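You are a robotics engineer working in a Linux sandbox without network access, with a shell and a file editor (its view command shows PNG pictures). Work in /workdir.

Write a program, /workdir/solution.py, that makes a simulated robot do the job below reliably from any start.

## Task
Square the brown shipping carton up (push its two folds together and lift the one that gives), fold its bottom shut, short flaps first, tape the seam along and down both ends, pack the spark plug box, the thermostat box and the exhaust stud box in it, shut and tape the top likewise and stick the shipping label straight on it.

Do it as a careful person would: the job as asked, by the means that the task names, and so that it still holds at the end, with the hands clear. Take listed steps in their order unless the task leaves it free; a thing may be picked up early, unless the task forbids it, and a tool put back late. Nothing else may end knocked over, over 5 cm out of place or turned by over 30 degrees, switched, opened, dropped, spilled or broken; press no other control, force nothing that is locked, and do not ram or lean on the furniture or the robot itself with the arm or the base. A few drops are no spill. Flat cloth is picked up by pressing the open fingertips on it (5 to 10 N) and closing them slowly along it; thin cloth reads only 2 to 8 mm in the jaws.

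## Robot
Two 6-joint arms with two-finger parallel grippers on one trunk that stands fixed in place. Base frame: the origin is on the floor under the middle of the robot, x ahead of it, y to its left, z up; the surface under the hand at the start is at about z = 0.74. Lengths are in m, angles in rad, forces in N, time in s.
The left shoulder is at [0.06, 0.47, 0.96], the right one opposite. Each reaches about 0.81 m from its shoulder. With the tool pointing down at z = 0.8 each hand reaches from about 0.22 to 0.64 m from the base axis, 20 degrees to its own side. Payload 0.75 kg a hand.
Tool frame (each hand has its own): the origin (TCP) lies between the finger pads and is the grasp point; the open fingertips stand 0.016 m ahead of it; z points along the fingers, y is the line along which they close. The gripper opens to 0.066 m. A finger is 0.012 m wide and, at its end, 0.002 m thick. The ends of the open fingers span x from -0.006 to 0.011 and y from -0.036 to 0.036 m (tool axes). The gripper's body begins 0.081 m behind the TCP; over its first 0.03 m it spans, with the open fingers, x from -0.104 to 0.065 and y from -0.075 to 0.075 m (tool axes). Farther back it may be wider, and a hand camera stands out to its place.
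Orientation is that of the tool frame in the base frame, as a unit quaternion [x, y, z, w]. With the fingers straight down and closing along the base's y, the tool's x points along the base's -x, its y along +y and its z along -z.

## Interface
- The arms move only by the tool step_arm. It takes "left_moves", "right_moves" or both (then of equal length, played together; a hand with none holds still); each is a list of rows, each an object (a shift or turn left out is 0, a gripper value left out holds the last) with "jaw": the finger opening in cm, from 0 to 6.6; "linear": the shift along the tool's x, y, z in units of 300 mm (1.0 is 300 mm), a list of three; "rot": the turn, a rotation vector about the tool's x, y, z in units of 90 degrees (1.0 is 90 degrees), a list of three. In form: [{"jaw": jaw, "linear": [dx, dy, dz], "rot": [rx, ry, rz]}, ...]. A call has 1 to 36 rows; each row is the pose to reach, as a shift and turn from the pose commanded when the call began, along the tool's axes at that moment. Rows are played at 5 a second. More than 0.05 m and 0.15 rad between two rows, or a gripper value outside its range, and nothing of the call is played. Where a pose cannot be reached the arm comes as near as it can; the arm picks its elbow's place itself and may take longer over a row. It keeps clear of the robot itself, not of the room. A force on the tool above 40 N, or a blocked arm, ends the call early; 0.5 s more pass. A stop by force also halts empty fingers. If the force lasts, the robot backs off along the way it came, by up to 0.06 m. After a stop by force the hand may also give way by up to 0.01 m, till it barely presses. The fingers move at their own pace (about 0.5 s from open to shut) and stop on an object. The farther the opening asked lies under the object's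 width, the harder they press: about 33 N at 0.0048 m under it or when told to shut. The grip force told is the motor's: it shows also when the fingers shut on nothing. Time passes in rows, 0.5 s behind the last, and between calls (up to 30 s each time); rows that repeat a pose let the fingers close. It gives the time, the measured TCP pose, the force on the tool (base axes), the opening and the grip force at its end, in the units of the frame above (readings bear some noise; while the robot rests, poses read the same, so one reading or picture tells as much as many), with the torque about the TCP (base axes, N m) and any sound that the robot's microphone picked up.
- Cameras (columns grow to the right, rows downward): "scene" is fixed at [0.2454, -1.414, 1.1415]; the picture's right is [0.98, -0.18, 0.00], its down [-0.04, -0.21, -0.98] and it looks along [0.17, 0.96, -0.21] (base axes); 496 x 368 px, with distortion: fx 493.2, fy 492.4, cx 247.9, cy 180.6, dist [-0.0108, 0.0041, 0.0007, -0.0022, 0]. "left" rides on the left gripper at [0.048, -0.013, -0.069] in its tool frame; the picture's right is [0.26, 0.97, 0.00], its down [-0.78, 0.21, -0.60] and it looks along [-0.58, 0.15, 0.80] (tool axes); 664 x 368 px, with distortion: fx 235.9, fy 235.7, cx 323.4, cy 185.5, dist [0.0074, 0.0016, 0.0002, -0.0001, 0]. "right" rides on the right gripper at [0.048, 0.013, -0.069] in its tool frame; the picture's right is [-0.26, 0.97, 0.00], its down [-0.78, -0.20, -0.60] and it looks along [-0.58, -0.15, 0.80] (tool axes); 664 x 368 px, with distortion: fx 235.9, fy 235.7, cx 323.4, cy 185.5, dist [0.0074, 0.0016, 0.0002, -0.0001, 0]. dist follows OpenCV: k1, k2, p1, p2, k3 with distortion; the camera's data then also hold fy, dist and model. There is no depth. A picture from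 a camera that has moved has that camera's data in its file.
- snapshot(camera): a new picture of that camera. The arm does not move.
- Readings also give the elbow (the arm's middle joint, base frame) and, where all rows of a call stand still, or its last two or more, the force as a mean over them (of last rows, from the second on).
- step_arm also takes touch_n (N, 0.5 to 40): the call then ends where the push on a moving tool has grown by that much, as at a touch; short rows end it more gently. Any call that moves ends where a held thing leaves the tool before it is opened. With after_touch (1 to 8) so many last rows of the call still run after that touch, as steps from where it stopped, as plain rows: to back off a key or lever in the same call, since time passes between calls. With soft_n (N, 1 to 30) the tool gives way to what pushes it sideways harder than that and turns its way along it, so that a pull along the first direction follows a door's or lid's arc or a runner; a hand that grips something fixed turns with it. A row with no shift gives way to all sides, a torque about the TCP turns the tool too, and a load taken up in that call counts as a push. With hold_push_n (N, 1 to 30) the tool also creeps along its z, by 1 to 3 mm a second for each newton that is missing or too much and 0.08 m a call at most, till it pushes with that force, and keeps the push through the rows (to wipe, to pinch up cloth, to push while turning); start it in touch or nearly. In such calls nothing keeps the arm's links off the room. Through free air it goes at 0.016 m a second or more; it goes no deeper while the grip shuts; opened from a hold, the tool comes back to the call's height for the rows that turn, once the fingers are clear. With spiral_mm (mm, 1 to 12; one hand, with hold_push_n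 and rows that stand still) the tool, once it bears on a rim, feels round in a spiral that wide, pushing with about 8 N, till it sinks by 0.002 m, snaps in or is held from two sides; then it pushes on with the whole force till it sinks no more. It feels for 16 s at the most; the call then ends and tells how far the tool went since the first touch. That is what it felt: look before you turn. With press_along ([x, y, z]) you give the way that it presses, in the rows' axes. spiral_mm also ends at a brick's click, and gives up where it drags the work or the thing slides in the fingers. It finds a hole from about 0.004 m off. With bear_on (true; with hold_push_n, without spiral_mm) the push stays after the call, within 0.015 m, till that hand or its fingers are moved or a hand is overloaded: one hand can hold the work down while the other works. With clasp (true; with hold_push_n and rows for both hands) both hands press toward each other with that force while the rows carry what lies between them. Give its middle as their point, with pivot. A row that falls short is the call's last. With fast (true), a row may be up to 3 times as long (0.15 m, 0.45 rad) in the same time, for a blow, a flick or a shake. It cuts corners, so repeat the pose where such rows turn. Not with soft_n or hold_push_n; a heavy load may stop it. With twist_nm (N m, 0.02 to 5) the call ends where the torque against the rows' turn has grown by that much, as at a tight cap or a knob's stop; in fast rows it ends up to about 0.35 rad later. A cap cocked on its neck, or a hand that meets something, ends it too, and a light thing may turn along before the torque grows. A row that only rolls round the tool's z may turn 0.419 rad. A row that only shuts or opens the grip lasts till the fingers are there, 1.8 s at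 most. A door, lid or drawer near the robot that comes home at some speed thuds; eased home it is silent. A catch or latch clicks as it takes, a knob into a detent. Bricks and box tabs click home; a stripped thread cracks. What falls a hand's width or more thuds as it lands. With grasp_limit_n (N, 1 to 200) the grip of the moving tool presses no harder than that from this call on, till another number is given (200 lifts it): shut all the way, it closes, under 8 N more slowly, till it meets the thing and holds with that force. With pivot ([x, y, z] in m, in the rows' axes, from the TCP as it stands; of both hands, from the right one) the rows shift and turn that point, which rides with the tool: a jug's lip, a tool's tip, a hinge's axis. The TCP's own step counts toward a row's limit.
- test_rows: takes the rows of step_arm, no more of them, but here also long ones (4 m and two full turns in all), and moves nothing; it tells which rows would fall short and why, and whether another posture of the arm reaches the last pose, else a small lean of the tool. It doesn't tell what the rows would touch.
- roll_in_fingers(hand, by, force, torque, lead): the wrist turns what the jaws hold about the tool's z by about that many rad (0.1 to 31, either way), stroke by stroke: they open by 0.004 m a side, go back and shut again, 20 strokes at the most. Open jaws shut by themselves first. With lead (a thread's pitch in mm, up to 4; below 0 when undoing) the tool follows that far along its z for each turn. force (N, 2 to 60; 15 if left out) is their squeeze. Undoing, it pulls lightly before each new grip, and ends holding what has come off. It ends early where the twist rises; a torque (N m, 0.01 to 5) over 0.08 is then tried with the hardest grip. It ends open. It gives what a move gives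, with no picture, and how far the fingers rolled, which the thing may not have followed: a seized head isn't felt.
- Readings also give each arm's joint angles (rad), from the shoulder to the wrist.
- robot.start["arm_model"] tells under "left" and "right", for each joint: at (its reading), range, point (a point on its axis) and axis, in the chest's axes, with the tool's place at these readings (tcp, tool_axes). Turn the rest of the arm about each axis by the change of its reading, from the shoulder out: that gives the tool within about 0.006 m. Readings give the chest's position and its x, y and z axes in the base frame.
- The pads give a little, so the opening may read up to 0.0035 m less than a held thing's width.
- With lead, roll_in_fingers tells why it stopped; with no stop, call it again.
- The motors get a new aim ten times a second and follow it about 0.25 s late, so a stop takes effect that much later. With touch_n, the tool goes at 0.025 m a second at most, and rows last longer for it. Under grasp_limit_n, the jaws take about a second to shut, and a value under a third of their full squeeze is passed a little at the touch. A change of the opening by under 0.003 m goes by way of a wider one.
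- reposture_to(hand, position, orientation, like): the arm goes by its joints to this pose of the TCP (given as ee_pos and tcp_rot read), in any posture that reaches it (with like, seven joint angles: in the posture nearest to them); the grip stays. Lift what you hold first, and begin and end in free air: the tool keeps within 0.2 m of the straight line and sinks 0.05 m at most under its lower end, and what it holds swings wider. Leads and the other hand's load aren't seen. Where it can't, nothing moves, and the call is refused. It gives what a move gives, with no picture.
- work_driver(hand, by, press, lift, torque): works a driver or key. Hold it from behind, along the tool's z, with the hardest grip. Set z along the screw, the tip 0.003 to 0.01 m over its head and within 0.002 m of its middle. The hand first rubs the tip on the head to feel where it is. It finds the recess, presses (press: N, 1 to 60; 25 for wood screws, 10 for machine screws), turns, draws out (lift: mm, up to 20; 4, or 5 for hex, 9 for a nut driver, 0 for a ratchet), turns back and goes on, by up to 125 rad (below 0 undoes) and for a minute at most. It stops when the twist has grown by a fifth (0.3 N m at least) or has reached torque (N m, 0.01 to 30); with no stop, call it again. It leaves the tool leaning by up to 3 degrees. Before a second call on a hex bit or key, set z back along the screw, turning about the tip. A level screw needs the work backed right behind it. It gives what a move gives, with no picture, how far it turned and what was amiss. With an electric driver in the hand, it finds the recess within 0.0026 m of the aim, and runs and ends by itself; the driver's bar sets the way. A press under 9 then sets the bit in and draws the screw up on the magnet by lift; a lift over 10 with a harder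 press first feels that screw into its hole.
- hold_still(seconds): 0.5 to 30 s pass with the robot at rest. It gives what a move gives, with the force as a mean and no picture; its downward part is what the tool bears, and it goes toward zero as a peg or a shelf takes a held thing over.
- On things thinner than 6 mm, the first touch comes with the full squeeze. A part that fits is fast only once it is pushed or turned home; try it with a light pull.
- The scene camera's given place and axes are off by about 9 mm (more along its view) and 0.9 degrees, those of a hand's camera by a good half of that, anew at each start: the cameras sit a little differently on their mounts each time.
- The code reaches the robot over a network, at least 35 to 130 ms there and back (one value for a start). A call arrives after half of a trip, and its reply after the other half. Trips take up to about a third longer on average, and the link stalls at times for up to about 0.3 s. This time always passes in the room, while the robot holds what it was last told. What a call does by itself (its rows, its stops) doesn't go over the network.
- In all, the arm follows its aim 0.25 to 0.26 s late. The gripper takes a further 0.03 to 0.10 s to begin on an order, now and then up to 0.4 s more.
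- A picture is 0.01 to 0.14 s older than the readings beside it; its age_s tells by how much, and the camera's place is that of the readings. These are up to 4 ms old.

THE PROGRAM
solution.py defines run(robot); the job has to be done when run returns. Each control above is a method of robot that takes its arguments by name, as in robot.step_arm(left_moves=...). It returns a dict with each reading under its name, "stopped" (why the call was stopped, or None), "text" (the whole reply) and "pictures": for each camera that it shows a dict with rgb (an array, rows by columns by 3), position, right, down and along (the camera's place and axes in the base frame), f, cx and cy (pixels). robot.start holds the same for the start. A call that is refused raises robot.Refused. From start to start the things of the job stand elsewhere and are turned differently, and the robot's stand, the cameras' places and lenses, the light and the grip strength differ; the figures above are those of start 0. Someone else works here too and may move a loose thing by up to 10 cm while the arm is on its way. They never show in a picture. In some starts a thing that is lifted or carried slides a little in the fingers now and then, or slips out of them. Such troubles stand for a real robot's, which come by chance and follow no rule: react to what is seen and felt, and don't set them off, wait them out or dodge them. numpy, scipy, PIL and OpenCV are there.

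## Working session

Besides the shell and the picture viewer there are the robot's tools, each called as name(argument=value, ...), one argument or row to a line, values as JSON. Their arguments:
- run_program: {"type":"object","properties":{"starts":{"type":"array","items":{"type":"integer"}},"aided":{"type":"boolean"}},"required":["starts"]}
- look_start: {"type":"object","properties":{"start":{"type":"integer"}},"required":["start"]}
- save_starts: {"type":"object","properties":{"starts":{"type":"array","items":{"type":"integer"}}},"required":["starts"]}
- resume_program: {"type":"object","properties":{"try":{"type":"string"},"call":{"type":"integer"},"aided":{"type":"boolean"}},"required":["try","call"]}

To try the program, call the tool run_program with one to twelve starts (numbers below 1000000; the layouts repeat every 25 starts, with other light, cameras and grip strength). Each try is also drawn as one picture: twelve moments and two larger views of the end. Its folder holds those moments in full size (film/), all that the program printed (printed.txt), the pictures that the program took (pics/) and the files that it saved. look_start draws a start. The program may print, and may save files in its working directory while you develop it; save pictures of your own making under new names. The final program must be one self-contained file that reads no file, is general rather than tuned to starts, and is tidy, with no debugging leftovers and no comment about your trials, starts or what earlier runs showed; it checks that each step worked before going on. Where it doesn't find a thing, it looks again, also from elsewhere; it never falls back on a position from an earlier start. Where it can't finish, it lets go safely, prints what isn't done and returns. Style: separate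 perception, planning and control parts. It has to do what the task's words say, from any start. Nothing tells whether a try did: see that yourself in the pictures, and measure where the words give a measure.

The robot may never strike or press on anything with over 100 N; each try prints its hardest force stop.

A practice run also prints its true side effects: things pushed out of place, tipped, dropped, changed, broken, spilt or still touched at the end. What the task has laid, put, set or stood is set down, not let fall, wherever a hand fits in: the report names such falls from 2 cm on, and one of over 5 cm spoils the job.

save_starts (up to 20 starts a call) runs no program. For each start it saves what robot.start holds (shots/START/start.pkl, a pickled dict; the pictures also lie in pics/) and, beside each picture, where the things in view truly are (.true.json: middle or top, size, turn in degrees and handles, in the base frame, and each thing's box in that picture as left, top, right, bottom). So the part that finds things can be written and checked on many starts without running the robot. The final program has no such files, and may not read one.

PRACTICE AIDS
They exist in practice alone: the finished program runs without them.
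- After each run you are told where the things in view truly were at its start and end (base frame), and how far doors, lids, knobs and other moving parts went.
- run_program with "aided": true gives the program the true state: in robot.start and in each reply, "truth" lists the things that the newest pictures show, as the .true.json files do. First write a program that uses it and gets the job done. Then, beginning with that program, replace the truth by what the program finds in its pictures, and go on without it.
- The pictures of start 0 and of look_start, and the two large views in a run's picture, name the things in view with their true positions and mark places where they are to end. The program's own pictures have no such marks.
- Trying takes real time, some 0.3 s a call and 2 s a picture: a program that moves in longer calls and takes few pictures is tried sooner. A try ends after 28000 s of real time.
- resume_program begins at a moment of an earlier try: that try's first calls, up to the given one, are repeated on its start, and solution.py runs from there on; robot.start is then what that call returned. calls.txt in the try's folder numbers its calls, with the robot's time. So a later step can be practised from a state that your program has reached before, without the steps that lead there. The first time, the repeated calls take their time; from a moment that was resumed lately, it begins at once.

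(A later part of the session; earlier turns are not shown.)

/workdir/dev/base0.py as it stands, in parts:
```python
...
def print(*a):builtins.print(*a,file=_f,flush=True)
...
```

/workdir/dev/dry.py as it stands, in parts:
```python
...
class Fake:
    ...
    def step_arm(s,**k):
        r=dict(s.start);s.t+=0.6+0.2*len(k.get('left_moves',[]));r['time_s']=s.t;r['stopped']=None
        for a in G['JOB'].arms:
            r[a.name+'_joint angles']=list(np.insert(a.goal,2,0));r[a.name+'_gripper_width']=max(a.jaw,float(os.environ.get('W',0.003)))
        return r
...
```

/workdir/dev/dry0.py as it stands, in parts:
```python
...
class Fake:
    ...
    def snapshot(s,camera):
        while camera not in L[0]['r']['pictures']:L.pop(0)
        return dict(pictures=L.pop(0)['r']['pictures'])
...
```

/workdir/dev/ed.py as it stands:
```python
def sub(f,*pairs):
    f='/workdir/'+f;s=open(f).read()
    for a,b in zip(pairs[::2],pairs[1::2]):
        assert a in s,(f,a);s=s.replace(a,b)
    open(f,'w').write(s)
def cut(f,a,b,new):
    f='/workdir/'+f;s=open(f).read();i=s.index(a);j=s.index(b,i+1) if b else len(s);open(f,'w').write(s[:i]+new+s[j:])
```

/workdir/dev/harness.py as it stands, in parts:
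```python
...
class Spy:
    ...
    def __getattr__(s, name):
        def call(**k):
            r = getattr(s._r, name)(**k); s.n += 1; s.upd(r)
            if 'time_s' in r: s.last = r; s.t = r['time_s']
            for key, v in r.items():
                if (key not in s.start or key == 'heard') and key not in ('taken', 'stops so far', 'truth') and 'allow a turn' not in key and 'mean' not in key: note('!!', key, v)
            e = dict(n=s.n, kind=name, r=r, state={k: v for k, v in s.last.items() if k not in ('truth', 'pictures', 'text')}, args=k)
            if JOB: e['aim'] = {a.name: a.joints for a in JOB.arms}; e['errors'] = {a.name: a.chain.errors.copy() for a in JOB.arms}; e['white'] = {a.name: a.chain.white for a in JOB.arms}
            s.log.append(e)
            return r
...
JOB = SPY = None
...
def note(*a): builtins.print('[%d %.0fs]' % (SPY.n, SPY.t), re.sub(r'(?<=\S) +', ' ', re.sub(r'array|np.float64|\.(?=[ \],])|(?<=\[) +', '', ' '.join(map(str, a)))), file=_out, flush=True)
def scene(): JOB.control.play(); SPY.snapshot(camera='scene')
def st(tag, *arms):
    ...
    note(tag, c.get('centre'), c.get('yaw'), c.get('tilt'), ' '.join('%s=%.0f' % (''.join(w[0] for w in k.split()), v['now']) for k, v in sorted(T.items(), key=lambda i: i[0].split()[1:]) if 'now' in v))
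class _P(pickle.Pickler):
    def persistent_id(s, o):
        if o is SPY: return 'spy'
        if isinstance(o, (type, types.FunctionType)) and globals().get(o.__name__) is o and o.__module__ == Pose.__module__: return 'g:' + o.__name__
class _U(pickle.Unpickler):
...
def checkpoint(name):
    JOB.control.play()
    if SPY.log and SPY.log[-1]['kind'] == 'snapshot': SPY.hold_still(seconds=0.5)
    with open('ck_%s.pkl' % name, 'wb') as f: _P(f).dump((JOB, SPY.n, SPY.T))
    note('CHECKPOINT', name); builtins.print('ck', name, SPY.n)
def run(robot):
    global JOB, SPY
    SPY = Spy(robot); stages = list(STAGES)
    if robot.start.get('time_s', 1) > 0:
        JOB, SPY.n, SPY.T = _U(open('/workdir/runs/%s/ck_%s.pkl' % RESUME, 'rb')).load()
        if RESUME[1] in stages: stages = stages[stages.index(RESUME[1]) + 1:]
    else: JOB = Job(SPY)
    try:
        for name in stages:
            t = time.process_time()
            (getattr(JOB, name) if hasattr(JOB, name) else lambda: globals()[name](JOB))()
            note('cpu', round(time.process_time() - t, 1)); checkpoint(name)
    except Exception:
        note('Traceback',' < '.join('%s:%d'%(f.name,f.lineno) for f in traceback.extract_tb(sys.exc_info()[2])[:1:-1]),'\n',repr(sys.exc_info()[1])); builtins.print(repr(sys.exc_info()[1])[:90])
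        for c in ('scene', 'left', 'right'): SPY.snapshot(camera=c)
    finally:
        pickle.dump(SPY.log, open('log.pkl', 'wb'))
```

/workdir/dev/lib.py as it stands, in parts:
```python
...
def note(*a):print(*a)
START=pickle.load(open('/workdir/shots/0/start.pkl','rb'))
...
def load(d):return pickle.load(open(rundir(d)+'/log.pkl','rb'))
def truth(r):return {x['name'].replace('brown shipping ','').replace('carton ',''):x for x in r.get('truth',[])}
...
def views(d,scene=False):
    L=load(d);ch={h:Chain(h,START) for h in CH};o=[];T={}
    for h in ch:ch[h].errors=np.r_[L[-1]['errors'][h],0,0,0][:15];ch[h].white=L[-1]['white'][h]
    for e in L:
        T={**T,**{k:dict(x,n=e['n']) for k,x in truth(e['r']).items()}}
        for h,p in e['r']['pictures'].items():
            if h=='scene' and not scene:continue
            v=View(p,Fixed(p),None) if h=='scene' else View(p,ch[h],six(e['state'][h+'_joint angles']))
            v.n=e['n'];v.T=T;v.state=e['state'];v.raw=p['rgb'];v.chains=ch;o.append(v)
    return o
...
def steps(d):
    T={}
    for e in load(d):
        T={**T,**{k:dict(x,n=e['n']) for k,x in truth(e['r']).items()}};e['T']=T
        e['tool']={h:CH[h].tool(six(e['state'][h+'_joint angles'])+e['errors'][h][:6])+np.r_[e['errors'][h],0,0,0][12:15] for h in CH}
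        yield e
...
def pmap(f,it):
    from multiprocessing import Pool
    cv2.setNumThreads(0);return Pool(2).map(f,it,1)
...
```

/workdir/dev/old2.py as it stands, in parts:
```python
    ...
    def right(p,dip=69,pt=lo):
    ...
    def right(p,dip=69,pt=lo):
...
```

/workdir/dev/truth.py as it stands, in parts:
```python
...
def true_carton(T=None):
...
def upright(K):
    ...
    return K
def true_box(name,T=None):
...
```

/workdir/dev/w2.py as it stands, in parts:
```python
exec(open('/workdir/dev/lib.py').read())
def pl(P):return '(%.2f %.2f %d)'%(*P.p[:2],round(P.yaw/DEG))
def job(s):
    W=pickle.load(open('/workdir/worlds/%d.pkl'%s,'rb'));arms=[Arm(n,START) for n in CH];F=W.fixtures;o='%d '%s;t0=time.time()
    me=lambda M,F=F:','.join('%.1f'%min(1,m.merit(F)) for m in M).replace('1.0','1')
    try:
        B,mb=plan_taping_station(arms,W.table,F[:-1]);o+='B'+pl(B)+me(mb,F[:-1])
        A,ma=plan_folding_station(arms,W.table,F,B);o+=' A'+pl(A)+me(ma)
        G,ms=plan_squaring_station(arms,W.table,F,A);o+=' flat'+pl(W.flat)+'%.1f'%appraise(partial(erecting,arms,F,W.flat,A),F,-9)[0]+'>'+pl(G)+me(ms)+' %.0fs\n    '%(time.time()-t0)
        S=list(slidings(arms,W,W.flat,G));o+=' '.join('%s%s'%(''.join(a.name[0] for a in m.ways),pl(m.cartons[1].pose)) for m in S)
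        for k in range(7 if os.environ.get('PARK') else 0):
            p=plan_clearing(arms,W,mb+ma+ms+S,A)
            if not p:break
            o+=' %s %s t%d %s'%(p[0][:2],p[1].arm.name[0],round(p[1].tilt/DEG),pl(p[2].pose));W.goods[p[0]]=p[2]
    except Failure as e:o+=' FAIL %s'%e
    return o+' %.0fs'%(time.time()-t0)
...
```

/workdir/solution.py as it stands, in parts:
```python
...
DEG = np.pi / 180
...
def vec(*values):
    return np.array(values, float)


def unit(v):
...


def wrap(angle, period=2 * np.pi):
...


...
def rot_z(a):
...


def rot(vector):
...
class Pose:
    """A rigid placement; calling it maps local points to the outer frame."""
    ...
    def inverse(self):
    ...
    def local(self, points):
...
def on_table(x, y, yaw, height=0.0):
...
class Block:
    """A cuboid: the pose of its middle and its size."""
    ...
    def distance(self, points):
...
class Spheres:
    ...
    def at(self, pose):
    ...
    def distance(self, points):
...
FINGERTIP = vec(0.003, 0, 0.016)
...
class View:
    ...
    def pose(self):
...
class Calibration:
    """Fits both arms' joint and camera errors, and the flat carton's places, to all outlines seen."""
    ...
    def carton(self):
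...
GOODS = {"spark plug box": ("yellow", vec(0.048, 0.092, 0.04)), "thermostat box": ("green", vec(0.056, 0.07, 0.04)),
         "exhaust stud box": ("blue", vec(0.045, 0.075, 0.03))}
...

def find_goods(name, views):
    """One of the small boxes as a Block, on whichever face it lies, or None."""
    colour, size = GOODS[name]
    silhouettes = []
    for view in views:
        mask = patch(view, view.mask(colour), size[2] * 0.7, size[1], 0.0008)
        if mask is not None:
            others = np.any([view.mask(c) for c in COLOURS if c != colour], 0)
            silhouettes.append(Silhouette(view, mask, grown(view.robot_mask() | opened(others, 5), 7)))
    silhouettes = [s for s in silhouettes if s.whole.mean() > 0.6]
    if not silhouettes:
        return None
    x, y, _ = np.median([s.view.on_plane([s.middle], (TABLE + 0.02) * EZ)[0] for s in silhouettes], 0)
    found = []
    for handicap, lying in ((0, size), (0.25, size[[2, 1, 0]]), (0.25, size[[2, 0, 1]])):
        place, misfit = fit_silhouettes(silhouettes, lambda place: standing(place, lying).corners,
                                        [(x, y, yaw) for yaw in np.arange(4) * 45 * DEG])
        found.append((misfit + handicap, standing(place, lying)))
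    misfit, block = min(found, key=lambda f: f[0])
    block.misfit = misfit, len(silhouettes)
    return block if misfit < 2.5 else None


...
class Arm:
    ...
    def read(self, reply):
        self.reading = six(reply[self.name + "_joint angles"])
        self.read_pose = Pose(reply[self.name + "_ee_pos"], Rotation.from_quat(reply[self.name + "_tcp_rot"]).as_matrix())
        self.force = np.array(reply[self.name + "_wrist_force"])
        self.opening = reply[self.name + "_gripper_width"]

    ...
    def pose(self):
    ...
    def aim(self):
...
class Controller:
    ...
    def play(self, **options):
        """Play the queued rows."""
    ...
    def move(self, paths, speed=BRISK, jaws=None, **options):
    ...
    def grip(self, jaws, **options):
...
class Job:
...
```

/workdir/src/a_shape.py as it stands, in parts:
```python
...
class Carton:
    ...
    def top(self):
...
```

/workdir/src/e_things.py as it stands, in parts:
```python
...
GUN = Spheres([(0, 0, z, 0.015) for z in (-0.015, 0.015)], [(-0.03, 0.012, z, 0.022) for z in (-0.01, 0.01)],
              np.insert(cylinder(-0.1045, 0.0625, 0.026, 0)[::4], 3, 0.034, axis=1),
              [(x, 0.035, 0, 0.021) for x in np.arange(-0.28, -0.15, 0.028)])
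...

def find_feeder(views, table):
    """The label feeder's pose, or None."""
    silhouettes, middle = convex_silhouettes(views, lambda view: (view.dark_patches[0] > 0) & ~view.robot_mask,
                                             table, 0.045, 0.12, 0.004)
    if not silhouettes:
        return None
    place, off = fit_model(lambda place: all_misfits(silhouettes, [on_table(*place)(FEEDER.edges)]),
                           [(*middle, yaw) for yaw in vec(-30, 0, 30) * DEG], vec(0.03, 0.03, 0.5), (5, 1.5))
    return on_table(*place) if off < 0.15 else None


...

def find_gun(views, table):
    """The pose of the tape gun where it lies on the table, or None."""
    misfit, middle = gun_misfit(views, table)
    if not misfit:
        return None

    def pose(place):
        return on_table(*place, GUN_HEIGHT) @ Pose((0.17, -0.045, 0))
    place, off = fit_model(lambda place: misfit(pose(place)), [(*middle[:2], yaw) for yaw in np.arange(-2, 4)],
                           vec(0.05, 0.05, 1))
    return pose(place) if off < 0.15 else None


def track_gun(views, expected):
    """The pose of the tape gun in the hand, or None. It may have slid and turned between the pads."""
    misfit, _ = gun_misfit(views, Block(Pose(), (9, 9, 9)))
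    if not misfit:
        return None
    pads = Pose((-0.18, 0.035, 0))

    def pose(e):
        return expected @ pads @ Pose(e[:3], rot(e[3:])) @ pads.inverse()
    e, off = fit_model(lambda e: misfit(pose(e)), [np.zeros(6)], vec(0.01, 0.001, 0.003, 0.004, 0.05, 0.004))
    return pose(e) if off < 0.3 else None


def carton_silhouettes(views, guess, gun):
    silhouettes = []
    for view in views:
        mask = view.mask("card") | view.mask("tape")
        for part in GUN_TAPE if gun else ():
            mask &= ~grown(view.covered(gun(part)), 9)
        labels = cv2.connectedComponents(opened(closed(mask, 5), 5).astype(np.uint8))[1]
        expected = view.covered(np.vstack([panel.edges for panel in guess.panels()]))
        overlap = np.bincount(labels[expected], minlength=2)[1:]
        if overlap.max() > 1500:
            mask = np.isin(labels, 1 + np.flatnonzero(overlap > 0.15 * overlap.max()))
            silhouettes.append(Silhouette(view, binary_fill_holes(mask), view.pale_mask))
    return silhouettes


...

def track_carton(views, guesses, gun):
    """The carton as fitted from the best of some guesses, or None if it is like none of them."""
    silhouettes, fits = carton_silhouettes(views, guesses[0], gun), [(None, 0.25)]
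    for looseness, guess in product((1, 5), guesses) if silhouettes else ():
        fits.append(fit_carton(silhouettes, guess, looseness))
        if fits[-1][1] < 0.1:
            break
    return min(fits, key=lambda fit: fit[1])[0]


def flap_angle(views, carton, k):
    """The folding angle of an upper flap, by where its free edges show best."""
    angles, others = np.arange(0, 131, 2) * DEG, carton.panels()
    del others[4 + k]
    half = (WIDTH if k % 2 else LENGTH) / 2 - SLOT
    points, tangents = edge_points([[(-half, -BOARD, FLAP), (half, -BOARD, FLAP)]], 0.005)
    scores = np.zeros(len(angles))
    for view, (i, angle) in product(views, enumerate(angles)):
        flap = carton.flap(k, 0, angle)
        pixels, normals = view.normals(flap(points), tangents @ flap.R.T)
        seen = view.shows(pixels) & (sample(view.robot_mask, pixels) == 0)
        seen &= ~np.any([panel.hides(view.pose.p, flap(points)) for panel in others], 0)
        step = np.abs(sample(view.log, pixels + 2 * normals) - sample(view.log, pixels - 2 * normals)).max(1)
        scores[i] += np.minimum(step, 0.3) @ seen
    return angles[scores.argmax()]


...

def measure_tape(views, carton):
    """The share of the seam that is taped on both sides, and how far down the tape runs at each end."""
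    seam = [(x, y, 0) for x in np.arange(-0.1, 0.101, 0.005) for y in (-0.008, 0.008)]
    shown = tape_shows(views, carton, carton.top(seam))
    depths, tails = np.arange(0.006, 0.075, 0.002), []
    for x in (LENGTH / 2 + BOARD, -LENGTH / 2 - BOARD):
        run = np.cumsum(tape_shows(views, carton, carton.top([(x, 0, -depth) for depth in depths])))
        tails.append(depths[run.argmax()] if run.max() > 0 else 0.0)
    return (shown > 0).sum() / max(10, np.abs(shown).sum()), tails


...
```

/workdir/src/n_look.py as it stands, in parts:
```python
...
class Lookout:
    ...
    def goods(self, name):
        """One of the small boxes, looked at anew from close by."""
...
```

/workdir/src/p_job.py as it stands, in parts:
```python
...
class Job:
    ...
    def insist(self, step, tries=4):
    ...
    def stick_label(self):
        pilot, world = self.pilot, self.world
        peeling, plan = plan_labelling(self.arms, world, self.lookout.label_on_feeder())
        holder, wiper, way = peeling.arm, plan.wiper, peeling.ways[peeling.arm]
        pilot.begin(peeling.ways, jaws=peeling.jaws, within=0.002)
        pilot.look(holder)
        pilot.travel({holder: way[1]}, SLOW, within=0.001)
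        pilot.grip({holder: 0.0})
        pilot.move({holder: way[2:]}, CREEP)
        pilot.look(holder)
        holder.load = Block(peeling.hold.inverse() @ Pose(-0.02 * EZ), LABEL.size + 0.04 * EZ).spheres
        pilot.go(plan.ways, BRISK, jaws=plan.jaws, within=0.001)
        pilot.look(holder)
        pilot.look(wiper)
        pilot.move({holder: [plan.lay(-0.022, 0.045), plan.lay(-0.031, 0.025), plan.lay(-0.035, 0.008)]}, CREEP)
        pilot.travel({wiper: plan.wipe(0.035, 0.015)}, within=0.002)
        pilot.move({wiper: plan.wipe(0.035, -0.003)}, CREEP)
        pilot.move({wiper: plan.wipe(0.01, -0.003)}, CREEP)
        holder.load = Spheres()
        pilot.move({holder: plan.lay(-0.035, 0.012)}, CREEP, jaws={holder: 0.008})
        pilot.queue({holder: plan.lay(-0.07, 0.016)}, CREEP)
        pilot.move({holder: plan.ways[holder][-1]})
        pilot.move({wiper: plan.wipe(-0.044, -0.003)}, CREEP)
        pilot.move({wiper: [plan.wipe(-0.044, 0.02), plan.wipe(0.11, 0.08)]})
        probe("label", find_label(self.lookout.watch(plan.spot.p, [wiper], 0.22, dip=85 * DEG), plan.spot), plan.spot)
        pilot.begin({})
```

```bash
cd /workdir; export OMP_NUM_THREADS=1; cp dev/harness.py dev/harness_old.py; cat > /tmp/e.py <<'E'
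exec(open('/workdir/dev/ed.py').read())
cut('dev/harness.py','def scene()','class _P','''def where(): return '<'.join('%s:%d'%(f.name,f.lineno) for f in traceback.extract_tb(sys.exc_info()[2])[:0:-1])
def scene(): JOB.pilot.play(); SPY.snapshot(camera='scene')
def _mm(v): return ','.join('%d'%round(x*1e3) for x in v)
def _dg(v): return ','.join('%d'%round(x/DEG) for x in np.ravel(v))
def _fresh(k): return k in SPY.T and SPY.T[k]['n']==SPY.n
def _perr(P,Q,per=2*np.pi): return 'None' if P is None else _mm((P.p-Q.p)[:2])+',%.1f'%(wrap(P.yaw-Q.yaw,per)/DEG)
def _pl(P): return '(%s %s)'%(_mm(P.p),_dg(P.yaw))
def _tgun(): g=SPY.T['red tape gun'];return on_table(*g['centre'][:2],g['yaw']*DEG,.029)@Pose((.1425,-.053,0))
def _hgun(P):
    g=SPY.T['red tape gun'];c,h=np.array(g['centre']),np.array(g['handles'][0]);a=P.R@unit((.0934,.017,0));b=unit(c-h)
    RR=rot(np.cross(a,b))@P.R;return Pose((c+h)/2-RR@vec(-.1425-.0467,.053-.0085,0),RR)
def _TK():
    K=upright(true_carton());K.old='' if any(v['n']==SPY.n and 'now' in v for v in SPY.T.values()) else 'OLD';return K
def _ks(K): return '%s%s t%s sk%s fl %s'%(K.old,_pl(K.pose),_dg(np.arccos(np.clip(K.pose.R[2,2],-1,1))),_dg(K.skew),_dg(K.flaps[0]))
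def probe(kind,*a):
    try: _probe(kind,*a)
    except Exception as e: note(kind,'probe?',repr(e)[:60])
def _probe(kind,*a):
    J=JOB;W=J.world;T=SPY.T
    if kind=='survey':
        t=T['label feeder'];K=_TK()
        note('survey flat',_pl(K.pose),_perr(W.carton.pose,K.pose),'gun',_perr(W.gun,_tgun()),'feeder',_perr(W.feeder,on_table(*t['centre'][:2],(t['yaw']+90)*DEG)),*[_perr(W.goods[n].pose,true_box(n).pose,np.pi) for n in GOODS],'st',*map(_pl,(J.squaring_station,J.folding_station,J.taping_station)))
    elif kind=='flat': K=_TK();note('flat',_ks(K),'err',_perr(W.carton.pose,K.pose))
    elif kind=='carton': K=_TK();C=W.carton;note('carton',_ks(K),'err',_perr(C.pose,K.pose),'sk',_dg(C.skew-K.skew),'fl',_dg(C.flaps[0]-K.flaps[0]))
    elif kind in GOODS:
        b=a[0] if a else W.goods[kind];t=true_box(kind);note(kind[:5],'' if _fresh(kind) else 'OLD',_pl(t.pose),'tilt',T[kind]['tilt'],'err',_perr(b and b.pose,t.pose,np.pi),*(['in',_mm(_TK().pose.local(t.pose.p))] if a[1:] else []))
    elif kind=='gun': note('gun err',_perr(W.gun,_tgun()))
    elif kind=='held gun': G=_hgun(a[1]);note('held gun','' if _fresh('red tape gun') else 'OLD','true',_mm(a[1].local(G.p)),'seen',a[0] and _mm(a[1].local(a[0].p)))
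    elif kind=='roller':
        p=a[0];K=_TK();P=J.right.pose@p.grip.inverse();G=_hgun(P);S=K.top
        note('roll',_mm(np.array(a[1])/1e3),K.old,'K',_mm(p.top.local(S.p)),'' if _fresh('red tape gun') else 'OLD','true',_mm(S.local(G.p)),'read',_mm(p.top.local(P.p)),'lean',_dg(np.arcsin((G.R[:,0]@S.R)[:2])),'F',_mm(J.right.force@S.R/1e3),'fl',_dg(K.flaps[0,::2]))
    elif kind=='label':
        t=T['shipping label'];P=Pose(t['centre'],rot_z((t['yaw']+90)*DEG));note('label',_pl(P),'tilt',t['tilt'],'err',_perr(a[0],P,np.pi),*(['on carton',_mm(_TK().top.local(P.p)),_dg(wrap(P.yaw-_TK().pose.yaw,np.pi))] if a[1:] else []))
    elif kind=='state': note(*a,_ks(_TK()),*['%s lag %s F %s'%(x.name[0],_mm(x.lag),_mm(x.force/1e3)) for x in J.arms])
    else: note(kind,*a)
''')
sub('dev/harness.py','JOB.control.play()','JOB.pilot.play()',"note('!!', key, v)","note('!!', key, str(v)[:110]) if str(v).replace('rip','').strip(', ') else 0")
cut('dev/harness.py','def run(robot)',None,'''def run(robot):
    global JOB, SPY
    SPY = Spy(robot); first = 0
    if robot.start.get('time_s', 1) > 0:
        d, first = min(((abs(t - robot.start['time_s']), d, k) for d, k, t in RESUME))[1:]
        JOB, SPY.n, SPY.T = _U(open('/workdir/runs/%s/ck_%s.pkl' % (d, first), 'rb')).load(); first += 1
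    else: JOB = Job(SPY)
    try:
        for k, (what, step) in list(enumerate(JOB.steps()))[first:LAST + 1]:
            t = time.process_time(); JOB.insist(step)
            note('DONE', what, 'cpu', round(time.process_time() - t)); checkpoint(k)
        builtins.print('ok', LAST)
    except Exception:
        note('Traceback', where(), repr(sys.exc_info()[1])); builtins.print(k, repr(sys.exc_info()[1])[:90])
        for c in ('scene', 'left', 'right'): SPY.snapshot(camera=c)
    finally:
        pickle.dump(SPY.log, open('log.pkl', 'wb'))
''')
sub('dev/harness.py',"note('CHECKPOINT', name); builtins.print('ck', name, SPY.n)","note('CHECKPOINT', name, SPY.t)")
E
python3 /tmp/e.py
cat > mk.sh <<'E'
#!/bin/bash
# usage: mk.sh LAST [rundir:checkpoint ...]
cd /workdir; cat src/*.py dev/harness.py dev/truth.py dev/exp.py > solution.py
echo "LAST=$1;RESUME=[]" >> solution.py; shift
for a in "$@"; do d=${a%:*}; k=${a#*:}; l=$(grep "CHECKPOINT $k " runs/$d/out.txt); echo "$d $l"; echo "RESUME.append(('$d',$k,${l##* }))" >> solution.py; done
python3 -m py_compile solution.py; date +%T
E
cat > dev/dry1.py <<'E'
exec(open('/workdir/dev/lib.py').read())
import traceback
def probe(*a):pass
def where(): return '<'.join('%s:%d'%(f.name,f.lineno) for f in traceback.extract_tb(sys.exc_info()[2])[:0:-1])
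def job(s):
    global note
    out=[];note=lambda *a:out.append(' '.join(map(str,a))) if a[0]!='TAPE' else 0
    W=pickle.load(open('/workdir/worlds/%d.pkl'%s,'rb'))
    class Fake:
        Refused=RuntimeError;start=START;t=0;n=0;p=0;hops=0
        def step_arm(s,**k):
            r={k:v for k,v in START.items() if 'reach' not in k};s.t+=.6+.2*len(k.get('left_moves',[]));s.n+=1;r['stopped']=None;r['heard']='snap'
            for a in J.arms:
                r[a.name+'_joint angles']=list(np.insert(a.goal,2,0));w=0;tip=a.aim(FINGERTIP)
                r[a.name+'_ee_pos']=a.aim.p;r[a.name+'_tcp_rot']=Rotation.from_matrix(a.aim.R).as_quat()
                for b in J.world.goods.values():
                    if b.distance(tip)<0:w=b.size[0]
                if J.world.gun and GUN.at(J.world.gun).distance(tip)<.01:w=.022
                if a.jaw==0 and 0<a.opening<.06 and not w and getattr(a,'held',0):w=a.opening
                a.held=w if a.jaw==0 else 0
                r[a.name+'_gripper_width']=max(a.jaw,w)
            return r
        def reposture_to(s,**k):s.hops+=1;s.t+=2;return s.step_arm()
    R=Fake();J=Job(R);L=J.lookout;w=J.world
    def look(arm):J.pilot.play();R.p+=1
    J.pilot.look=look
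    def survey():w.__dict__.update({k:v for k,v in W.__dict__.items()});L.calibration=Calibration([]);L.calibration.places.append(vec(*W.flat.p[:2],W.flat.yaw));L.calibration.relocate=lambda v:True
    L.survey=survey
    G=globals();G['track_carton']=lambda v,g,gun:g[0];G['carton_silhouettes']=lambda *a:[];G['track_gun']=lambda v,e:e;G['measure_tape']=lambda *a:(1,[.05,.05])
    G['find_goods']=lambda name,views,table,floor=0:w.goods.get(name) if not floor else Block(w.carton.pose,GOODS[name][1]);G['find_gun']=lambda v,table:w.gun;G['find_feeder']=lambda v,table:w.feeder;G['find_label']=lambda v,expected:expected
    G['flap_angle']=lambda *a:np.pi/2
    def clasp(plan,sq):
        J.pilot.move({a:plan.clasp(a,0,.012) for a in J.arms});J.pilot.move({a:plan.clasp(a,0,-.004) for a in J.arms});return -.004
    J.pilot.clasp=clasp
    exec(open('/workdir/dev/dry_patch.py').read(),{**G,**locals()})
    t0=time.time();ts=[]
    try:
        for k,(what,step) in enumerate(J.steps()):J.insist(step,1);ts.append(round(R.t))
    except Exception as e:out.append('END %d %s %r'%(k,where(),e))
    return '%d: %s calls %d pics %d hops %d cpu %d %s'%(s,np.diff([0]+ts).tolist(),R.n,R.p,R.hops,time.time()-t0,'\n     '.join(out[-1:]))
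print(*pmap(job,list(map(int,sys.argv[1:])) or sorted(int(f[:-4]) for f in os.listdir('/workdir/worlds'))),sep='\n')
E
touch dev/dry_patch.py; ./mk.sh 4; python3 dev/dry1.py 2 5
```

```text
01:14:54
2: [0, 101, 20, 22, 16, 144, 32, 17, 25, 20, 22, 23, 17, 144, 63] calls 275 pics 71 hops 0 cpu 16 
5: [0, 97, 20, 22, 16, 143, 32, 17, 22, 25, 22, 23, 17, 143, 61] calls 273 pics 71 hops 0 cpu 16 
```

```bash
cd /workdir; export OMP_NUM_THREADS=1; python3 dev/dry1.py 0 1 3 4 6 7 8 9 10 11 | cut -c1-260
```

```text
0: [0, 115, 19, 23, 15, 141, 32, 17, 21, 27, 28, 23, 17, 142] calls 270 pics 68 hops 0 cpu 17 END 14 choose:1581<plan_labelling:1694<stick_label:2515<insist:2203 Failure('there is no room or reach for labelling')
1: [0, 141, 20, 22, 16, 143, 32, 17, 22, 27, 22, 23, 17, 143, 50] calls 288 pics 76 hops 0 cpu 19 
3: [0, 117, 20, 23, 15, 148, 31, 18, 21, 22, 26, 24, 16, 142, 64] calls 281 pics 74 hops 0 cpu 14 
4: [0, 119, 19, 23, 15, 144, 32, 17, 20, 20, 23, 23, 17, 143, 49] calls 277 pics 74 hops 0 cpu 15 
6: [0, 138, 20, 22, 16, 140, 33, 17, 21, 28, 23, 23, 17, 141] calls 273 pics 70 hops 0 cpu 16 END 14 choose:1581<plan_labelling:1694<stick_label:2515<insist:2203 Failure('there is no room or reach for labelling')
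7: [0, 121, 20, 22, 16, 143, 32, 17, 23, 21, 22, 23, 17, 143, 50] calls 276 pics 69 hops 0 cpu 17 
8: [0, 99, 19, 23, 15, 145, 32, 17, 22, 22, 20, 23, 17, 146, 60] calls 281 pics 71 hops 4 cpu 15 
9: [0, 107, 19, 22, 16, 147, 32, 17, 21, 21, 26, 23, 17, 144, 64] calls 273 pics 70 hops 0 cpu 17 
10: [0, 119, 19, 23, 15, 142, 32, 17, 22, 26, 29, 23, 16, 142, 63] calls 286 pics 73 hops 0 cpu 20 
11: [0, 106, 19, 23, 15, 143, 33, 17, 20, 27, 26, 23, 16, 143, 60] calls 273 pics 71 hops 0 cpu 18 
```

run_program(
  starts=[12,13,14,15,16,17,18,19,20,21,22,23],
  aided=true,
)

```text
start 12: the program ran to its end; ended at 399 s after 232 calls; force stops 0; side effects: none; picture: runs/046_start12/film.png
truly, at the start (base frame, m): brown shipping carton middle [0.342, -0.15, 0.742], turned -61.0 degrees; spark plug box middle [0.563, 0.021, 0.76], turned 13.0 degrees; brown shipping carton inside top [0.303, -0.171, 0.818], turned -61.0 degrees; thermostat box middle [0.469, 0.193, 0.76], turned -84.0 degrees; exhaust stud box middle [0.414, 0.055, 0.755], turned 167.0 degrees; shipping label middle [0.552, 0.159, 0.815], turned -89.0 degrees; brown shipping carton left top flap middle [0.399, -0.078, 0.748], turned to 0.0 degrees (shut 90.0, open 0.0); brown shipping carton left bottom flap middle [0.25, -0.16, 0.748], turned to 0.0 degrees (shut 90.0, open 0.0); brown shipping carton left wall middle [0.325, -0.119, 0.748], turned to 2.0 degrees (shut 90.0, open 0.0); brown shipping carton front bottom flap middle [0.264, -0.193, 0.742], turned to 0.0 degrees (shut 90.0, open 0.0); label feeder middle [0.585, 0.159, 0.777], turned -89.0 degrees; brown shipping carton back bottom flap middle [0.336, -0.324, 0.751], turned to 0.0 degrees (shut 90.0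, open 0.0); brown shipping carton back wall middle [0.414, -0.281, 0.751], turned to 178.0 degrees (shut 90.0, open 0.0); brown shipping carton front top flap middle [0.42, -0.107, 0.742], turned to 0.0 degrees (shut 90.0, open 0.0); brown shipping carton right bottom flap middle [0.356, -0.353, 0.744], turned to -0.0 degrees (shut 90.0, open 0.0); brown shipping carton right wall middle [0.431, -0.312, 0.744], turned to 2.0 degrees (shut 90.0, open 0.0)
truly, at the end (base frame, m): brown shipping carton middle [0.34, -0.025, 0.866], turned -34.0 degrees; thermostat box middle [0.25, 0.378, 0.76], turned 89.0 degrees; brown shipping carton left bottom flap middle [0.318, 0.07, 0.951], turned to 0.0 degrees (shut 90.0, open 0.0); brown shipping carton left wall middle [0.318, 0.07, 0.866], turned to 57.1 degrees (shut 90.0, open 0.0); brown shipping carton right bottom flap middle [0.501, -0.058, 0.951], turned to 0.0 degrees (shut 90.0, open 0.0); brown shipping carton right wall middle [0.501, -0.058, 0.866], turned to 57.1 degrees (shut 90.0, open 0.0); brown shipping carton front bottom flap middle [0.34, -0.024, 0.955], turned to 0.3 degrees (shut 90.0, open 0.0); brown shipping carton left top flap middle [0.318, 0.071, 0.782], turned to -1.3 degrees (shut 90.0, open 0.0); brown shipping carton back bottom flap middle [0.481, 0.039, 0.955], turned to -3.3 degrees (shut 90.0, open 0.0); brown shipping carton right top flap middle [0.501, -0.058, 0.782], turned to 0.0 degrees (shut 90.0, open 0.0); brown shipping carton back wall middle [0.48, 0.037, 0.866], turned to 122.9 degrees (shut 90.0, open 0.0); brown shipping carton front top flap middle [0.34, -0.025, 0.778], turned to 0.1 degrees (shut 90.0, open 0.0); brown shipping carton back top flap middle [0.48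, 0.037, 0.778], turned to 0.1 degrees (shut 90.0, open 0.0); label feeder middle [0.585, 0.159, 0.777], turned -89.0 degrees; leaflet middle [0.726, -0.299, 0.873], turned -100.0 degrees; red tape gun middle [0.404, -0.536, 0.769], turned 10.0 degrees
truly, parts that move: brown shipping carton left top flap turns from 90 (shut) to 0 (open) degrees: 0 at the start, -1.4 to 0 on the way, -1.3 at the end; brown shipping carton left bottom flap turns from 90 (shut) to 0 (open) degrees: 0 at the start, 0 to 0 on the way, 0 at the end; brown shipping carton left wall turns from 90 (shut) to 0 (open) degrees: 2 at the start, 2 to 135 on the way, 57.1 at the end; brown shipping carton front bottom flap turns from 90 (shut) to 0 (open) degrees: 0 at the start, 0 to 0.3 on the way, 0.3 at the end; brown shipping carton back bottom flap turns from 90 (shut) to 0 (open) degrees: 0 at the start, -15 to 0 on the way, -3.3 at the end; brown shipping carton back wall turns from 90 (shut) to 0 (open) degrees: 178 at the start, 45 to 178 on the way, 122.9 at the end; brown shipping carton front top flap turns from 90 (shut) to 0 (open) degrees: 0 at the start, 0 to 4.5 on the way, 0.1 at the end; brown shipping carton right bottom flap turns from 90 (shut) to 0 (open) degrees: -0 at the start, -0 to -0 on the way, 0 at the end
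3 Failure('the carton is not between the hands')

start 13: the program ran to its end; ended at 296 s after 168 calls; force stops 0; side effects: none; picture: runs/046_start13/film.png
truly, at the start (base frame, m): brown shipping carton middle [0.41, -0.113, 0.742], turned -58.0 degrees; spark plug box middle [0.432, 0.255, 0.76], turned -136.0 degrees; brown shipping carton inside top [0.372, -0.137, 0.818], turned -58.0 degrees; thermostat box middle [0.339, 0.101, 0.76], turned 37.0 degrees; exhaust stud box middle [0.489, 0.105, 0.755], turned 47.0 degrees; shipping label middle [0.595, 0.169, 0.815], turned -69.0 degrees; brown shipping carton left bottom flap middle [0.319, -0.129, 0.748], turned to 0.0 degrees (shut 90.0, open 0.0); brown shipping carton front bottom flap middle [0.334, -0.16, 0.742], turned to 0.0 degrees (shut 90.0, open 0.0); brown shipping carton left wall middle [0.391, -0.083, 0.748], turned to 2.0 degrees (shut 90.0, open 0.0); brown shipping carton left top flap middle [0.463, -0.038, 0.748], turned to 0.0 degrees (shut 90.0, open 0.0); brown shipping carton front top flap middle [0.485, -0.066, 0.742], turned to 0.0 degrees (shut 90.0, open 0.0); brown shipping carton back bottom flap middle [0.414, -0.287, 0.751], turned to 0.0 degrees (shut 90.0, open 0.0); brown shipping carton back wall middle [0.489, -0.24, 0.751], turned to 178.0 degrees (shut 90.0, open 0.0); brown shipping carton right bottom flap middle [0.436, -0.315, 0.744], turned to -0.0 degrees (shut 90.0, open 0.0); brown shipping carton right wall middle [0.508, -0.27, 0.744], turned to 2.0 degrees (shut 90.0, open 0.0); brown shipping carton back top flap middle [0.565, -0.193, 0.751], turned to 0.0 degrees (shut 90.0, open 0.0)
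truly, at the end (base frame, m): brown shipping carton middle [0.305, -0.026, 0.866], turned -72.0 degrees; spark plug box middle [0.432, 0.255, 0.76], turned -136.0 degrees; thermostat box middle [0.294, 0.438, 0.76], turned 90.0 degrees; shipping label middle [0.595, 0.169, 0.815], turned -69.0 degrees; brown shipping carton front bottom flap middle [0.331, -0.017, 0.944], turned to 44.8 degrees (shut 90.0, open 0.0); brown shipping carton left bottom flap middle [0.356, 0.065, 0.914], turned to 88.3 degrees (shut 90.0, open 0.0); brown shipping carton left wall middle [0.346, 0.102, 0.866], turned to 88.0 degrees (shut 90.0, open 0.0); brown shipping carton right bottom flap middle [0.403, -0.075, 0.914], turned to 88.3 degrees (shut 90.0, open 0.0); brown shipping carton back bottom flap middle [0.428, 0.008, 0.944], turned to 44.6 degrees (shut 90.0, open 0.0); brown shipping carton right wall middle [0.413, -0.111, 0.866], turned to 88.0 degrees (shut 90.0, open 0.0); brown shipping carton left top flap middle [0.346, 0.103, 0.782], turned to -1.3 degrees (shut 90.0, open 0.0); brown shipping carton back wall middle [0.453, 0.016, 0.866], turned to 92.0 degrees (shut 90.0, open 0.0); brown shipping carton front top flap middle [0.305, -0.026, 0.778], turned to -0.2 degrees (shut 90.0, open 0.0); brown shipping carton right top flap middle [0.413, -0.111, 0.782], turned to 0.4 degrees (shut 90.0, open 0.0)
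truly, parts that move: brown shipping carton left bottom flap turns from 90 (shut) to 0 (open) degrees: 0 at the start, 0 to 150.7 on the way, 88.3 at the end; brown shipping carton front bottom flap turns from 90 (shut) to 0 (open) degrees: 0 at the start, -1.5 to 90 on the way, 44.8 at the end; brown shipping carton left wall turns from 90 (shut) to 0 (open) degrees: 2 at the start, 2 to 133.4 on the way, 88 at the end; brown shipping carton left top flap turns from 90 (shut) to 0 (open) degrees: 0 at the start, -2 to 0 on the way, -1.3 at the end; brown shipping carton front top flap turns from 90 (shut) to 0 (open) degrees: 0 at the start, -1.9 to 1.5 on the way, -0.2 at the end; brown shipping carton back bottom flap turns from 90 (shut) to 0 (open) degrees: 0 at the start, -12.1 to 88.6 on the way, 44.6 at the end; brown shipping carton back wall turns from 90 (shut) to 0 (open) degrees: 178 at the start, 46.6 to 178 on the way, 92 at the end; brown shipping carton right bottom flap turns from 90 (shut) to 0 (open) degrees: -0 at the start, -0 to 151.7 on the way, 88.3 at the end
ok 4

start 14: the program did not end by itself; ended at 203 s after 113 calls; force stops 0; side effects: none; picture: runs/046_start14/film.png
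truly, at the start (base frame, m): brown shipping carton middle [0.38, -0.102, 0.742], turned -72.0 degrees; spark plug box middle [0.412, 0.134, 0.76], turned -172.0 degrees; brown shipping carton inside top [0.338, -0.117, 0.818], turned -72.0 degrees; thermostat box middle [0.337, 0.244, 0.76], turned -13.0 degrees; exhaust stud box middle [0.561, 0.061, 0.755], turned 36.0 degrees; shipping label middle [0.55, 0.197, 0.815], turned -88.0 degrees; brown shipping carton left wall middle [0.369, -0.069, 0.748], turned to 2.0 degrees (shut 90.0, open 0.0); brown shipping carton left bottom flap middle [0.288, -0.096, 0.748], turned to 0.0 degrees (shut 90.0, open 0.0); brown shipping carton front bottom flap middle [0.296, -0.131, 0.742], turned to 0.0 degrees (shut 90.0, open 0.0); brown shipping carton left top flap middle [0.449, -0.042, 0.748], turned to 0.0 degrees (shut 90.0, open 0.0); brown shipping carton front top flap middle [0.464, -0.074, 0.742], turned to 0.0 degrees (shut 90.0, open 0.0); brown shipping carton back wall middle [0.427, -0.245, 0.751], turned to 178.0 degrees (shut 90.0, open 0.0); brown shipping carton back bottom flap middle [0.343, -0.273, 0.751], turned to 0.0 degrees (shut 90.0, open 0.0); brown shipping carton back top flap middle [0.512, -0.216, 0.751], turned to 0.0 degrees (shut 90.0, open 0.0); brown shipping carton right wall middle [0.439, -0.278, 0.744], turned to 2.0 degrees (shut 90.0, open 0.0); brown shipping carton right bottom flap middle [0.358, -0.305, 0.744], turned to -0.0 degrees (shut 90.0, open 0.0)
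truly, at the end (base frame, m): brown shipping carton middle [0.396, -0.11, 0.742], turned -90.0 degrees; spark plug box middle [0.279, 0.437, 0.76], turned 90.0 degrees; brown shipping carton inside top [0.352, -0.11, 0.818], turned -90.0 degrees; thermostat box middle [0.337, 0.244, 0.76], turned -13.0 degrees; exhaust stud box middle [0.397, 0.44, 0.755], turned -83.0 degrees; shipping label middle [0.55, 0.197, 0.815], turned -88.0 degrees; brown shipping carton back bottom flap middle [0.307, -0.155, 0.888], turned to 0.0 degrees (shut 90.0, open 0.0); brown shipping carton left bottom flap middle [0.312, -0.021, 0.816], turned to 0.0 degrees (shut 90.0, open 0.0); brown shipping carton right bottom flap middle [0.31, -0.244, 0.814], turned to 0.0 degrees (shut 90.0, open 0.0); brown shipping carton back wall middle [0.396, -0.156, 0.888], turned to 108.0 degrees (shut 90.0, open 0.0); brown shipping carton left wall middle [0.397, -0.021, 0.816], turned to 72.0 degrees (shut 90.0, open 0.0); brown shipping carton right wall middle [0.395, -0.245, 0.814], turned to 72.0 degrees (shut 90.0, open 0.0); brown shipping carton back top flap middle [0.485, -0.157, 0.888], turned to 0.0 degrees (shut 90.0, open 0.0); brown shipping carton left top flap middle [0.482, -0.022, 0.816], turned to 0.0 degrees (shut 90.0, open 0.0); brown shipping carton front bottom flap middle [0.308, -0.109, 0.742], turned to 0.1 degrees (shut 90.0, open 0.0); brown shipping carton right top flap middle [0.48, -0.246, 0.814], turned to -0.0 degrees (shut 90.0, open 0.0)
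truly, parts that move: brown shipping carton left wall turns from 90 (shut) to 0 (open) degrees: 2 at the start, 2 to 132.8 on the way, 72 at the end; brown shipping carton left bottom flap turns from 90 (shut) to 0 (open) degrees: 0 at the start, 0 to 0 on the way, 0 at the end; brown shipping carton front bottom flap turns from 90 (shut) to 0 (open) degrees: 0 at the start, 0 to 0.1 on the way, 0.1 at the end; brown shipping carton left top flap turns from 90 (shut) to 0 (open) degrees: 0 at the start, 0 to 0 on the way, 0 at the end; brown shipping carton front top flap turns from 90 (shut) to 0 (open) degrees: 0 at the start, 0 to 0.1 on the way, 0.1 at the end; brown shipping carton back wall turns from 90 (shut) to 0 (open) degrees: 178 at the start, 47.2 to 178 on the way, 108 at the end; brown shipping carton back bottom flap turns from 90 (shut) to 0 (open) degrees: 0 at the start, 0 to 0 on the way, 0 at the end; brown shipping carton back top flap turns from 90 (shut) to 0 (open) degrees: 0 at the start, 0 to 0 on the way, 0 at the end

start 15: the program ran to its end; ended at 309 s after 165 calls; force stops 2, the hardest at 42 N; side effects: none; picture: runs/046_start15/film.png
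truly, at the start (base frame, m): brown shipping carton middle [0.393, -0.145, 0.742], turned -109.0 degrees; spark plug box middle [0.385, 0.219, 0.76], turned 22.0 degrees; brown shipping carton inside top [0.35, -0.13, 0.818], turned -109.0 degrees; thermostat box middle [0.287, 0.256, 0.76], turned 175.0 degrees; exhaust stud box middle [0.372, 0.049, 0.755], turned -131.0 degrees; shipping label middle [0.501, 0.062, 0.815], turned -90.0 degrees; label feeder middle [0.534, 0.061, 0.777], turned -90.0 degrees; brown shipping carton left bottom flap middle [0.324, -0.084, 0.748], turned to 0.0 degrees (shut 90.0, open 0.0); brown shipping carton front bottom flap middle [0.309, -0.116, 0.742], turned to 0.0 degrees (shut 90.0, open 0.0); brown shipping carton left wall middle [0.404, -0.112, 0.748], turned to 2.0 degrees (shut 90.0, open 0.0); brown shipping carton back bottom flap middle [0.259, -0.257, 0.751], turned to 0.0 degrees (shut 90.0, open 0.0); brown shipping carton back wall middle [0.343, -0.287, 0.751], turned to 178.0 degrees (shut 90.0, open 0.0); brown shipping carton left top flap middle [0.484, -0.14, 0.748], turned to 0.0 degrees (shut 90.0, open 0.0); brown shipping carton front top flap middle [0.476, -0.175, 0.742], turned to 0.0 degrees (shut 90.0, open 0.0); brown shipping carton back top flap middle [0.427, -0.316, 0.751], turned to 0.0 degrees (shut 90.0, open 0.0)
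truly, at the end (base frame, m): brown shipping carton middle [0.341, -0.047, 0.742], turned -83.0 degrees; spark plug box middle [0.385, 0.219, 0.76], turned 22.0 degrees; brown shipping carton inside top [0.297, -0.052, 0.818], turned -83.0 degrees; thermostat box middle [0.371, 0.378, 0.76], turned 179.0 degrees; exhaust stud box middle [0.25, 0.394, 0.755], turned -90.0 degrees; shipping label middle [0.501, 0.062, 0.815], turned -90.0 degrees; brown shipping carton right wall middle [0.362, -0.231, 0.744], turned to 2.0 degrees (shut 90.0, open 0.0); brown shipping carton left wall middle [0.337, -0.012, 0.748], turned to 2.0 degrees (shut 90.0, open 0.0); brown shipping carton back wall middle [0.358, -0.196, 0.751], turned to 178.0 degrees (shut 90.0, open 0.0); brown shipping carton right top flap middle [0.447, -0.221, 0.744], turned to -0.0 degrees (shut 90.0, open 0.0); brown shipping carton right bottom flap middle [0.278, -0.241, 0.744], turned to -0.0 degrees (shut 90.0, open 0.0); brown shipping carton left top flap middle [0.421, -0.003, 0.748], turned to 0.2 degrees (shut 90.0, open 0.0); brown shipping carton left bottom flap middle [0.252, -0.022, 0.748], turned to 0.1 degrees (shut 90.0, open 0.0); brown shipping carton back top flap middle [0.447, -0.186, 0.751], turned to 0.3 degrees (shut 90.0, open 0.0); brown shipping carton back bottom flap middle [0.27, -0.207, 0.751], turned to 0.3 degrees (shut 90.0, open 0.0); brown shipping carton front top flap middle [0.429, -0.037, 0.742], turned to 0.1 degrees (shut 90.0, open 0.0)
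truly, parts that move: brown shipping carton left bottom flap turns from 90 (shut) to 0 (open) degrees: 0 at the start, 0 to 0.1 on the way, 0.1 at the end; brown shipping carton front bottom flap turns from 90 (shut) to 0 (open) degrees: 0 at the start, 0 to 0.1 on the way, 0 at the end; brown shipping carton left wall turns from 90 (shut) to 0 (open) degrees: 2 at the start, 2 to 2.1 on the way, 2 at the end; brown shipping carton back bottom flap turns from 90 (shut) to 0 (open) degrees: 0 at the start, 0 to 0.4 on the way, 0.3 at the end; brown shipping carton back wall turns from 90 (shut) to 0 (open) degrees: 178 at the start, 177.9 to 178 on the way, 178 at the end; brown shipping carton left top flap turns from 90 (shut) to 0 (open) degrees: 0 at the start, 0 to 0.4 on the way, 0.2 at the end; brown shipping carton front top flap turns from 90 (shut) to 0 (open) degrees: 0 at the start, 0 to 0.1 on the way, 0.1 at the end; brown shipping carton back top flap turns from 90 (shut) to 0 (open) degrees: 0 at the start, 0 to 0.4 on the way, 0.3 at the end
1 Blocked('stopped in row 3 (left hand): the force on the tool passed its limit at 40 N (the

start 16: the program ran to its end; ended at 317 s after 167 calls; force stops 0; side effects: none; picture: runs/046_start16/film.png
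truly, at the start (base frame, m): brown shipping carton middle [0.392, -0.138, 0.742], turned -95.0 degrees; spark plug box middle [0.397, 0.224, 0.76], turned 12.0 degrees; brown shipping carton inside top [0.347, -0.135, 0.818], turned -95.0 degrees; thermostat box middle [0.303, 0.083, 0.76], turned 145.0 degrees; exhaust stud box middle [0.446, 0.014, 0.755], turned 71.0 degrees; shipping label middle [0.533, 0.13, 0.815], turned -90.0 degrees; brown shipping carton left bottom flap middle [0.31, -0.096, 0.748], turned to 0.0 degrees (shut 90.0, open 0.0); brown shipping carton front bottom flap middle [0.303, -0.131, 0.742], turned to 0.0 degrees (shut 90.0, open 0.0); brown shipping carton left wall middle [0.395, -0.103, 0.748], turned to 2.0 degrees (shut 90.0, open 0.0); brown shipping carton back bottom flap middle [0.291, -0.28, 0.751], turned to 0.0 degrees (shut 90.0, open 0.0); brown shipping carton back wall middle [0.38, -0.288, 0.751], turned to 178.0 degrees (shut 90.0, open 0.0); brown shipping carton left top flap middle [0.479, -0.11, 0.748], turned to 0.0 degrees (shut 90.0, open 0.0); brown shipping carton front top flap middle [0.48, -0.146, 0.742], turned to 0.0 degrees (shut 90.0, open 0.0); brown shipping carton back top flap middle [0.468, -0.295, 0.751], turned to 0.0 degrees (shut 90.0, open 0.0); label feeder middle [0.566, 0.13, 0.777], turned -90.0 degrees
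truly, at the end (base frame, m): brown shipping carton middle [0.272, -0.007, 0.866], turned -67.0 degrees; spark plug box middle [0.397, 0.224, 0.76], turned 12.0 degrees; brown shipping carton inside top [0.342, 0.024, 0.911], turned -67.0 degrees; thermostat box middle [0.368, 0.38, 0.76], turned 0.0 degrees; exhaust stud box middle [0.251, 0.395, 0.755], turned -90.0 degrees; shipping label middle [0.533, 0.13, 0.815], turned -90.0 degrees; brown shipping carton left bottom flap middle [0.313, 0.09, 0.915], turned to 87.6 degrees (shut 90.0, open 0.0); brown shipping carton front bottom flap middle [0.297, 0.004, 0.944], turned to 45.9 degrees (shut 90.0, open 0.0); brown shipping carton left wall middle [0.299, 0.125, 0.866], turned to 88.8 degrees (shut 90.0, open 0.0); brown shipping carton right bottom flap middle [0.373, -0.045, 0.915], turned to 87.6 degrees (shut 90.0, open 0.0); brown shipping carton back bottom flap middle [0.389, 0.041, 0.944], turned to 44.9 degrees (shut 90.0, open 0.0); brown shipping carton right wall middle [0.387, -0.08, 0.866], turned to 88.8 degrees (shut 90.0, open 0.0); brown shipping carton back wall middle [0.414, 0.052, 0.866], turned to 91.2 degrees (shut 90.0, open 0.0); brown shipping carton left top flap middle [0.299, 0.126, 0.782], turned to -1.3 degrees (shut 90.0, open 0.0); brown shipping carton front top flap middle [0.272, -0.007, 0.778], turned to -0.2 degrees (shut 90.0, open 0.0); brown shipping carton right top flap middle [0.387, -0.08, 0.782], turned to 0.0 degrees (shut 90.0, open 0.0)
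truly, parts that move: brown shipping carton left bottom flap turns from 90 (shut) to 0 (open) degrees: 0 at the start, 0 to 149.1 on the way, 87.6 at the end; brown shipping carton front bottom flap turns from 90 (shut) to 0 (open) degrees: 0 at the start, -8.3 to 90 on the way, 45.9 at the end; brown shipping carton left wall turns from 90 (shut) to 0 (open) degrees: 2 at the start, 2 to 134.4 on the way, 88.8 at the end; brown shipping carton back bottom flap turns from 90 (shut) to 0 (open) degrees: 0 at the start, -14.2 to 88.3 on the way, 44.9 at the end; brown shipping carton back wall turns from 90 (shut) to 0 (open) degrees: 178 at the start, 45.6 to 178 on the way, 91.2 at the end; brown shipping carton left top flap turns from 90 (shut) to 0 (open) degrees: 0 at the start, -1.4 to 0 on the way, -1.3 at the end; brown shipping carton front top flap turns from 90 (shut) to 0 (open) degrees: 0 at the start, -1.8 to 4.5 on the way, -0.2 at the end; brown shipping carton back top flap turns from 90 (shut) to 0 (open) degrees: 0 at the start, 0 to 3.8 on the way, 1.8 at the end
ok 4

start 17: the program ran to its end; ended at 342 s after 194 calls; force stops 0; side effects: none; picture: runs/046_start17/film.png
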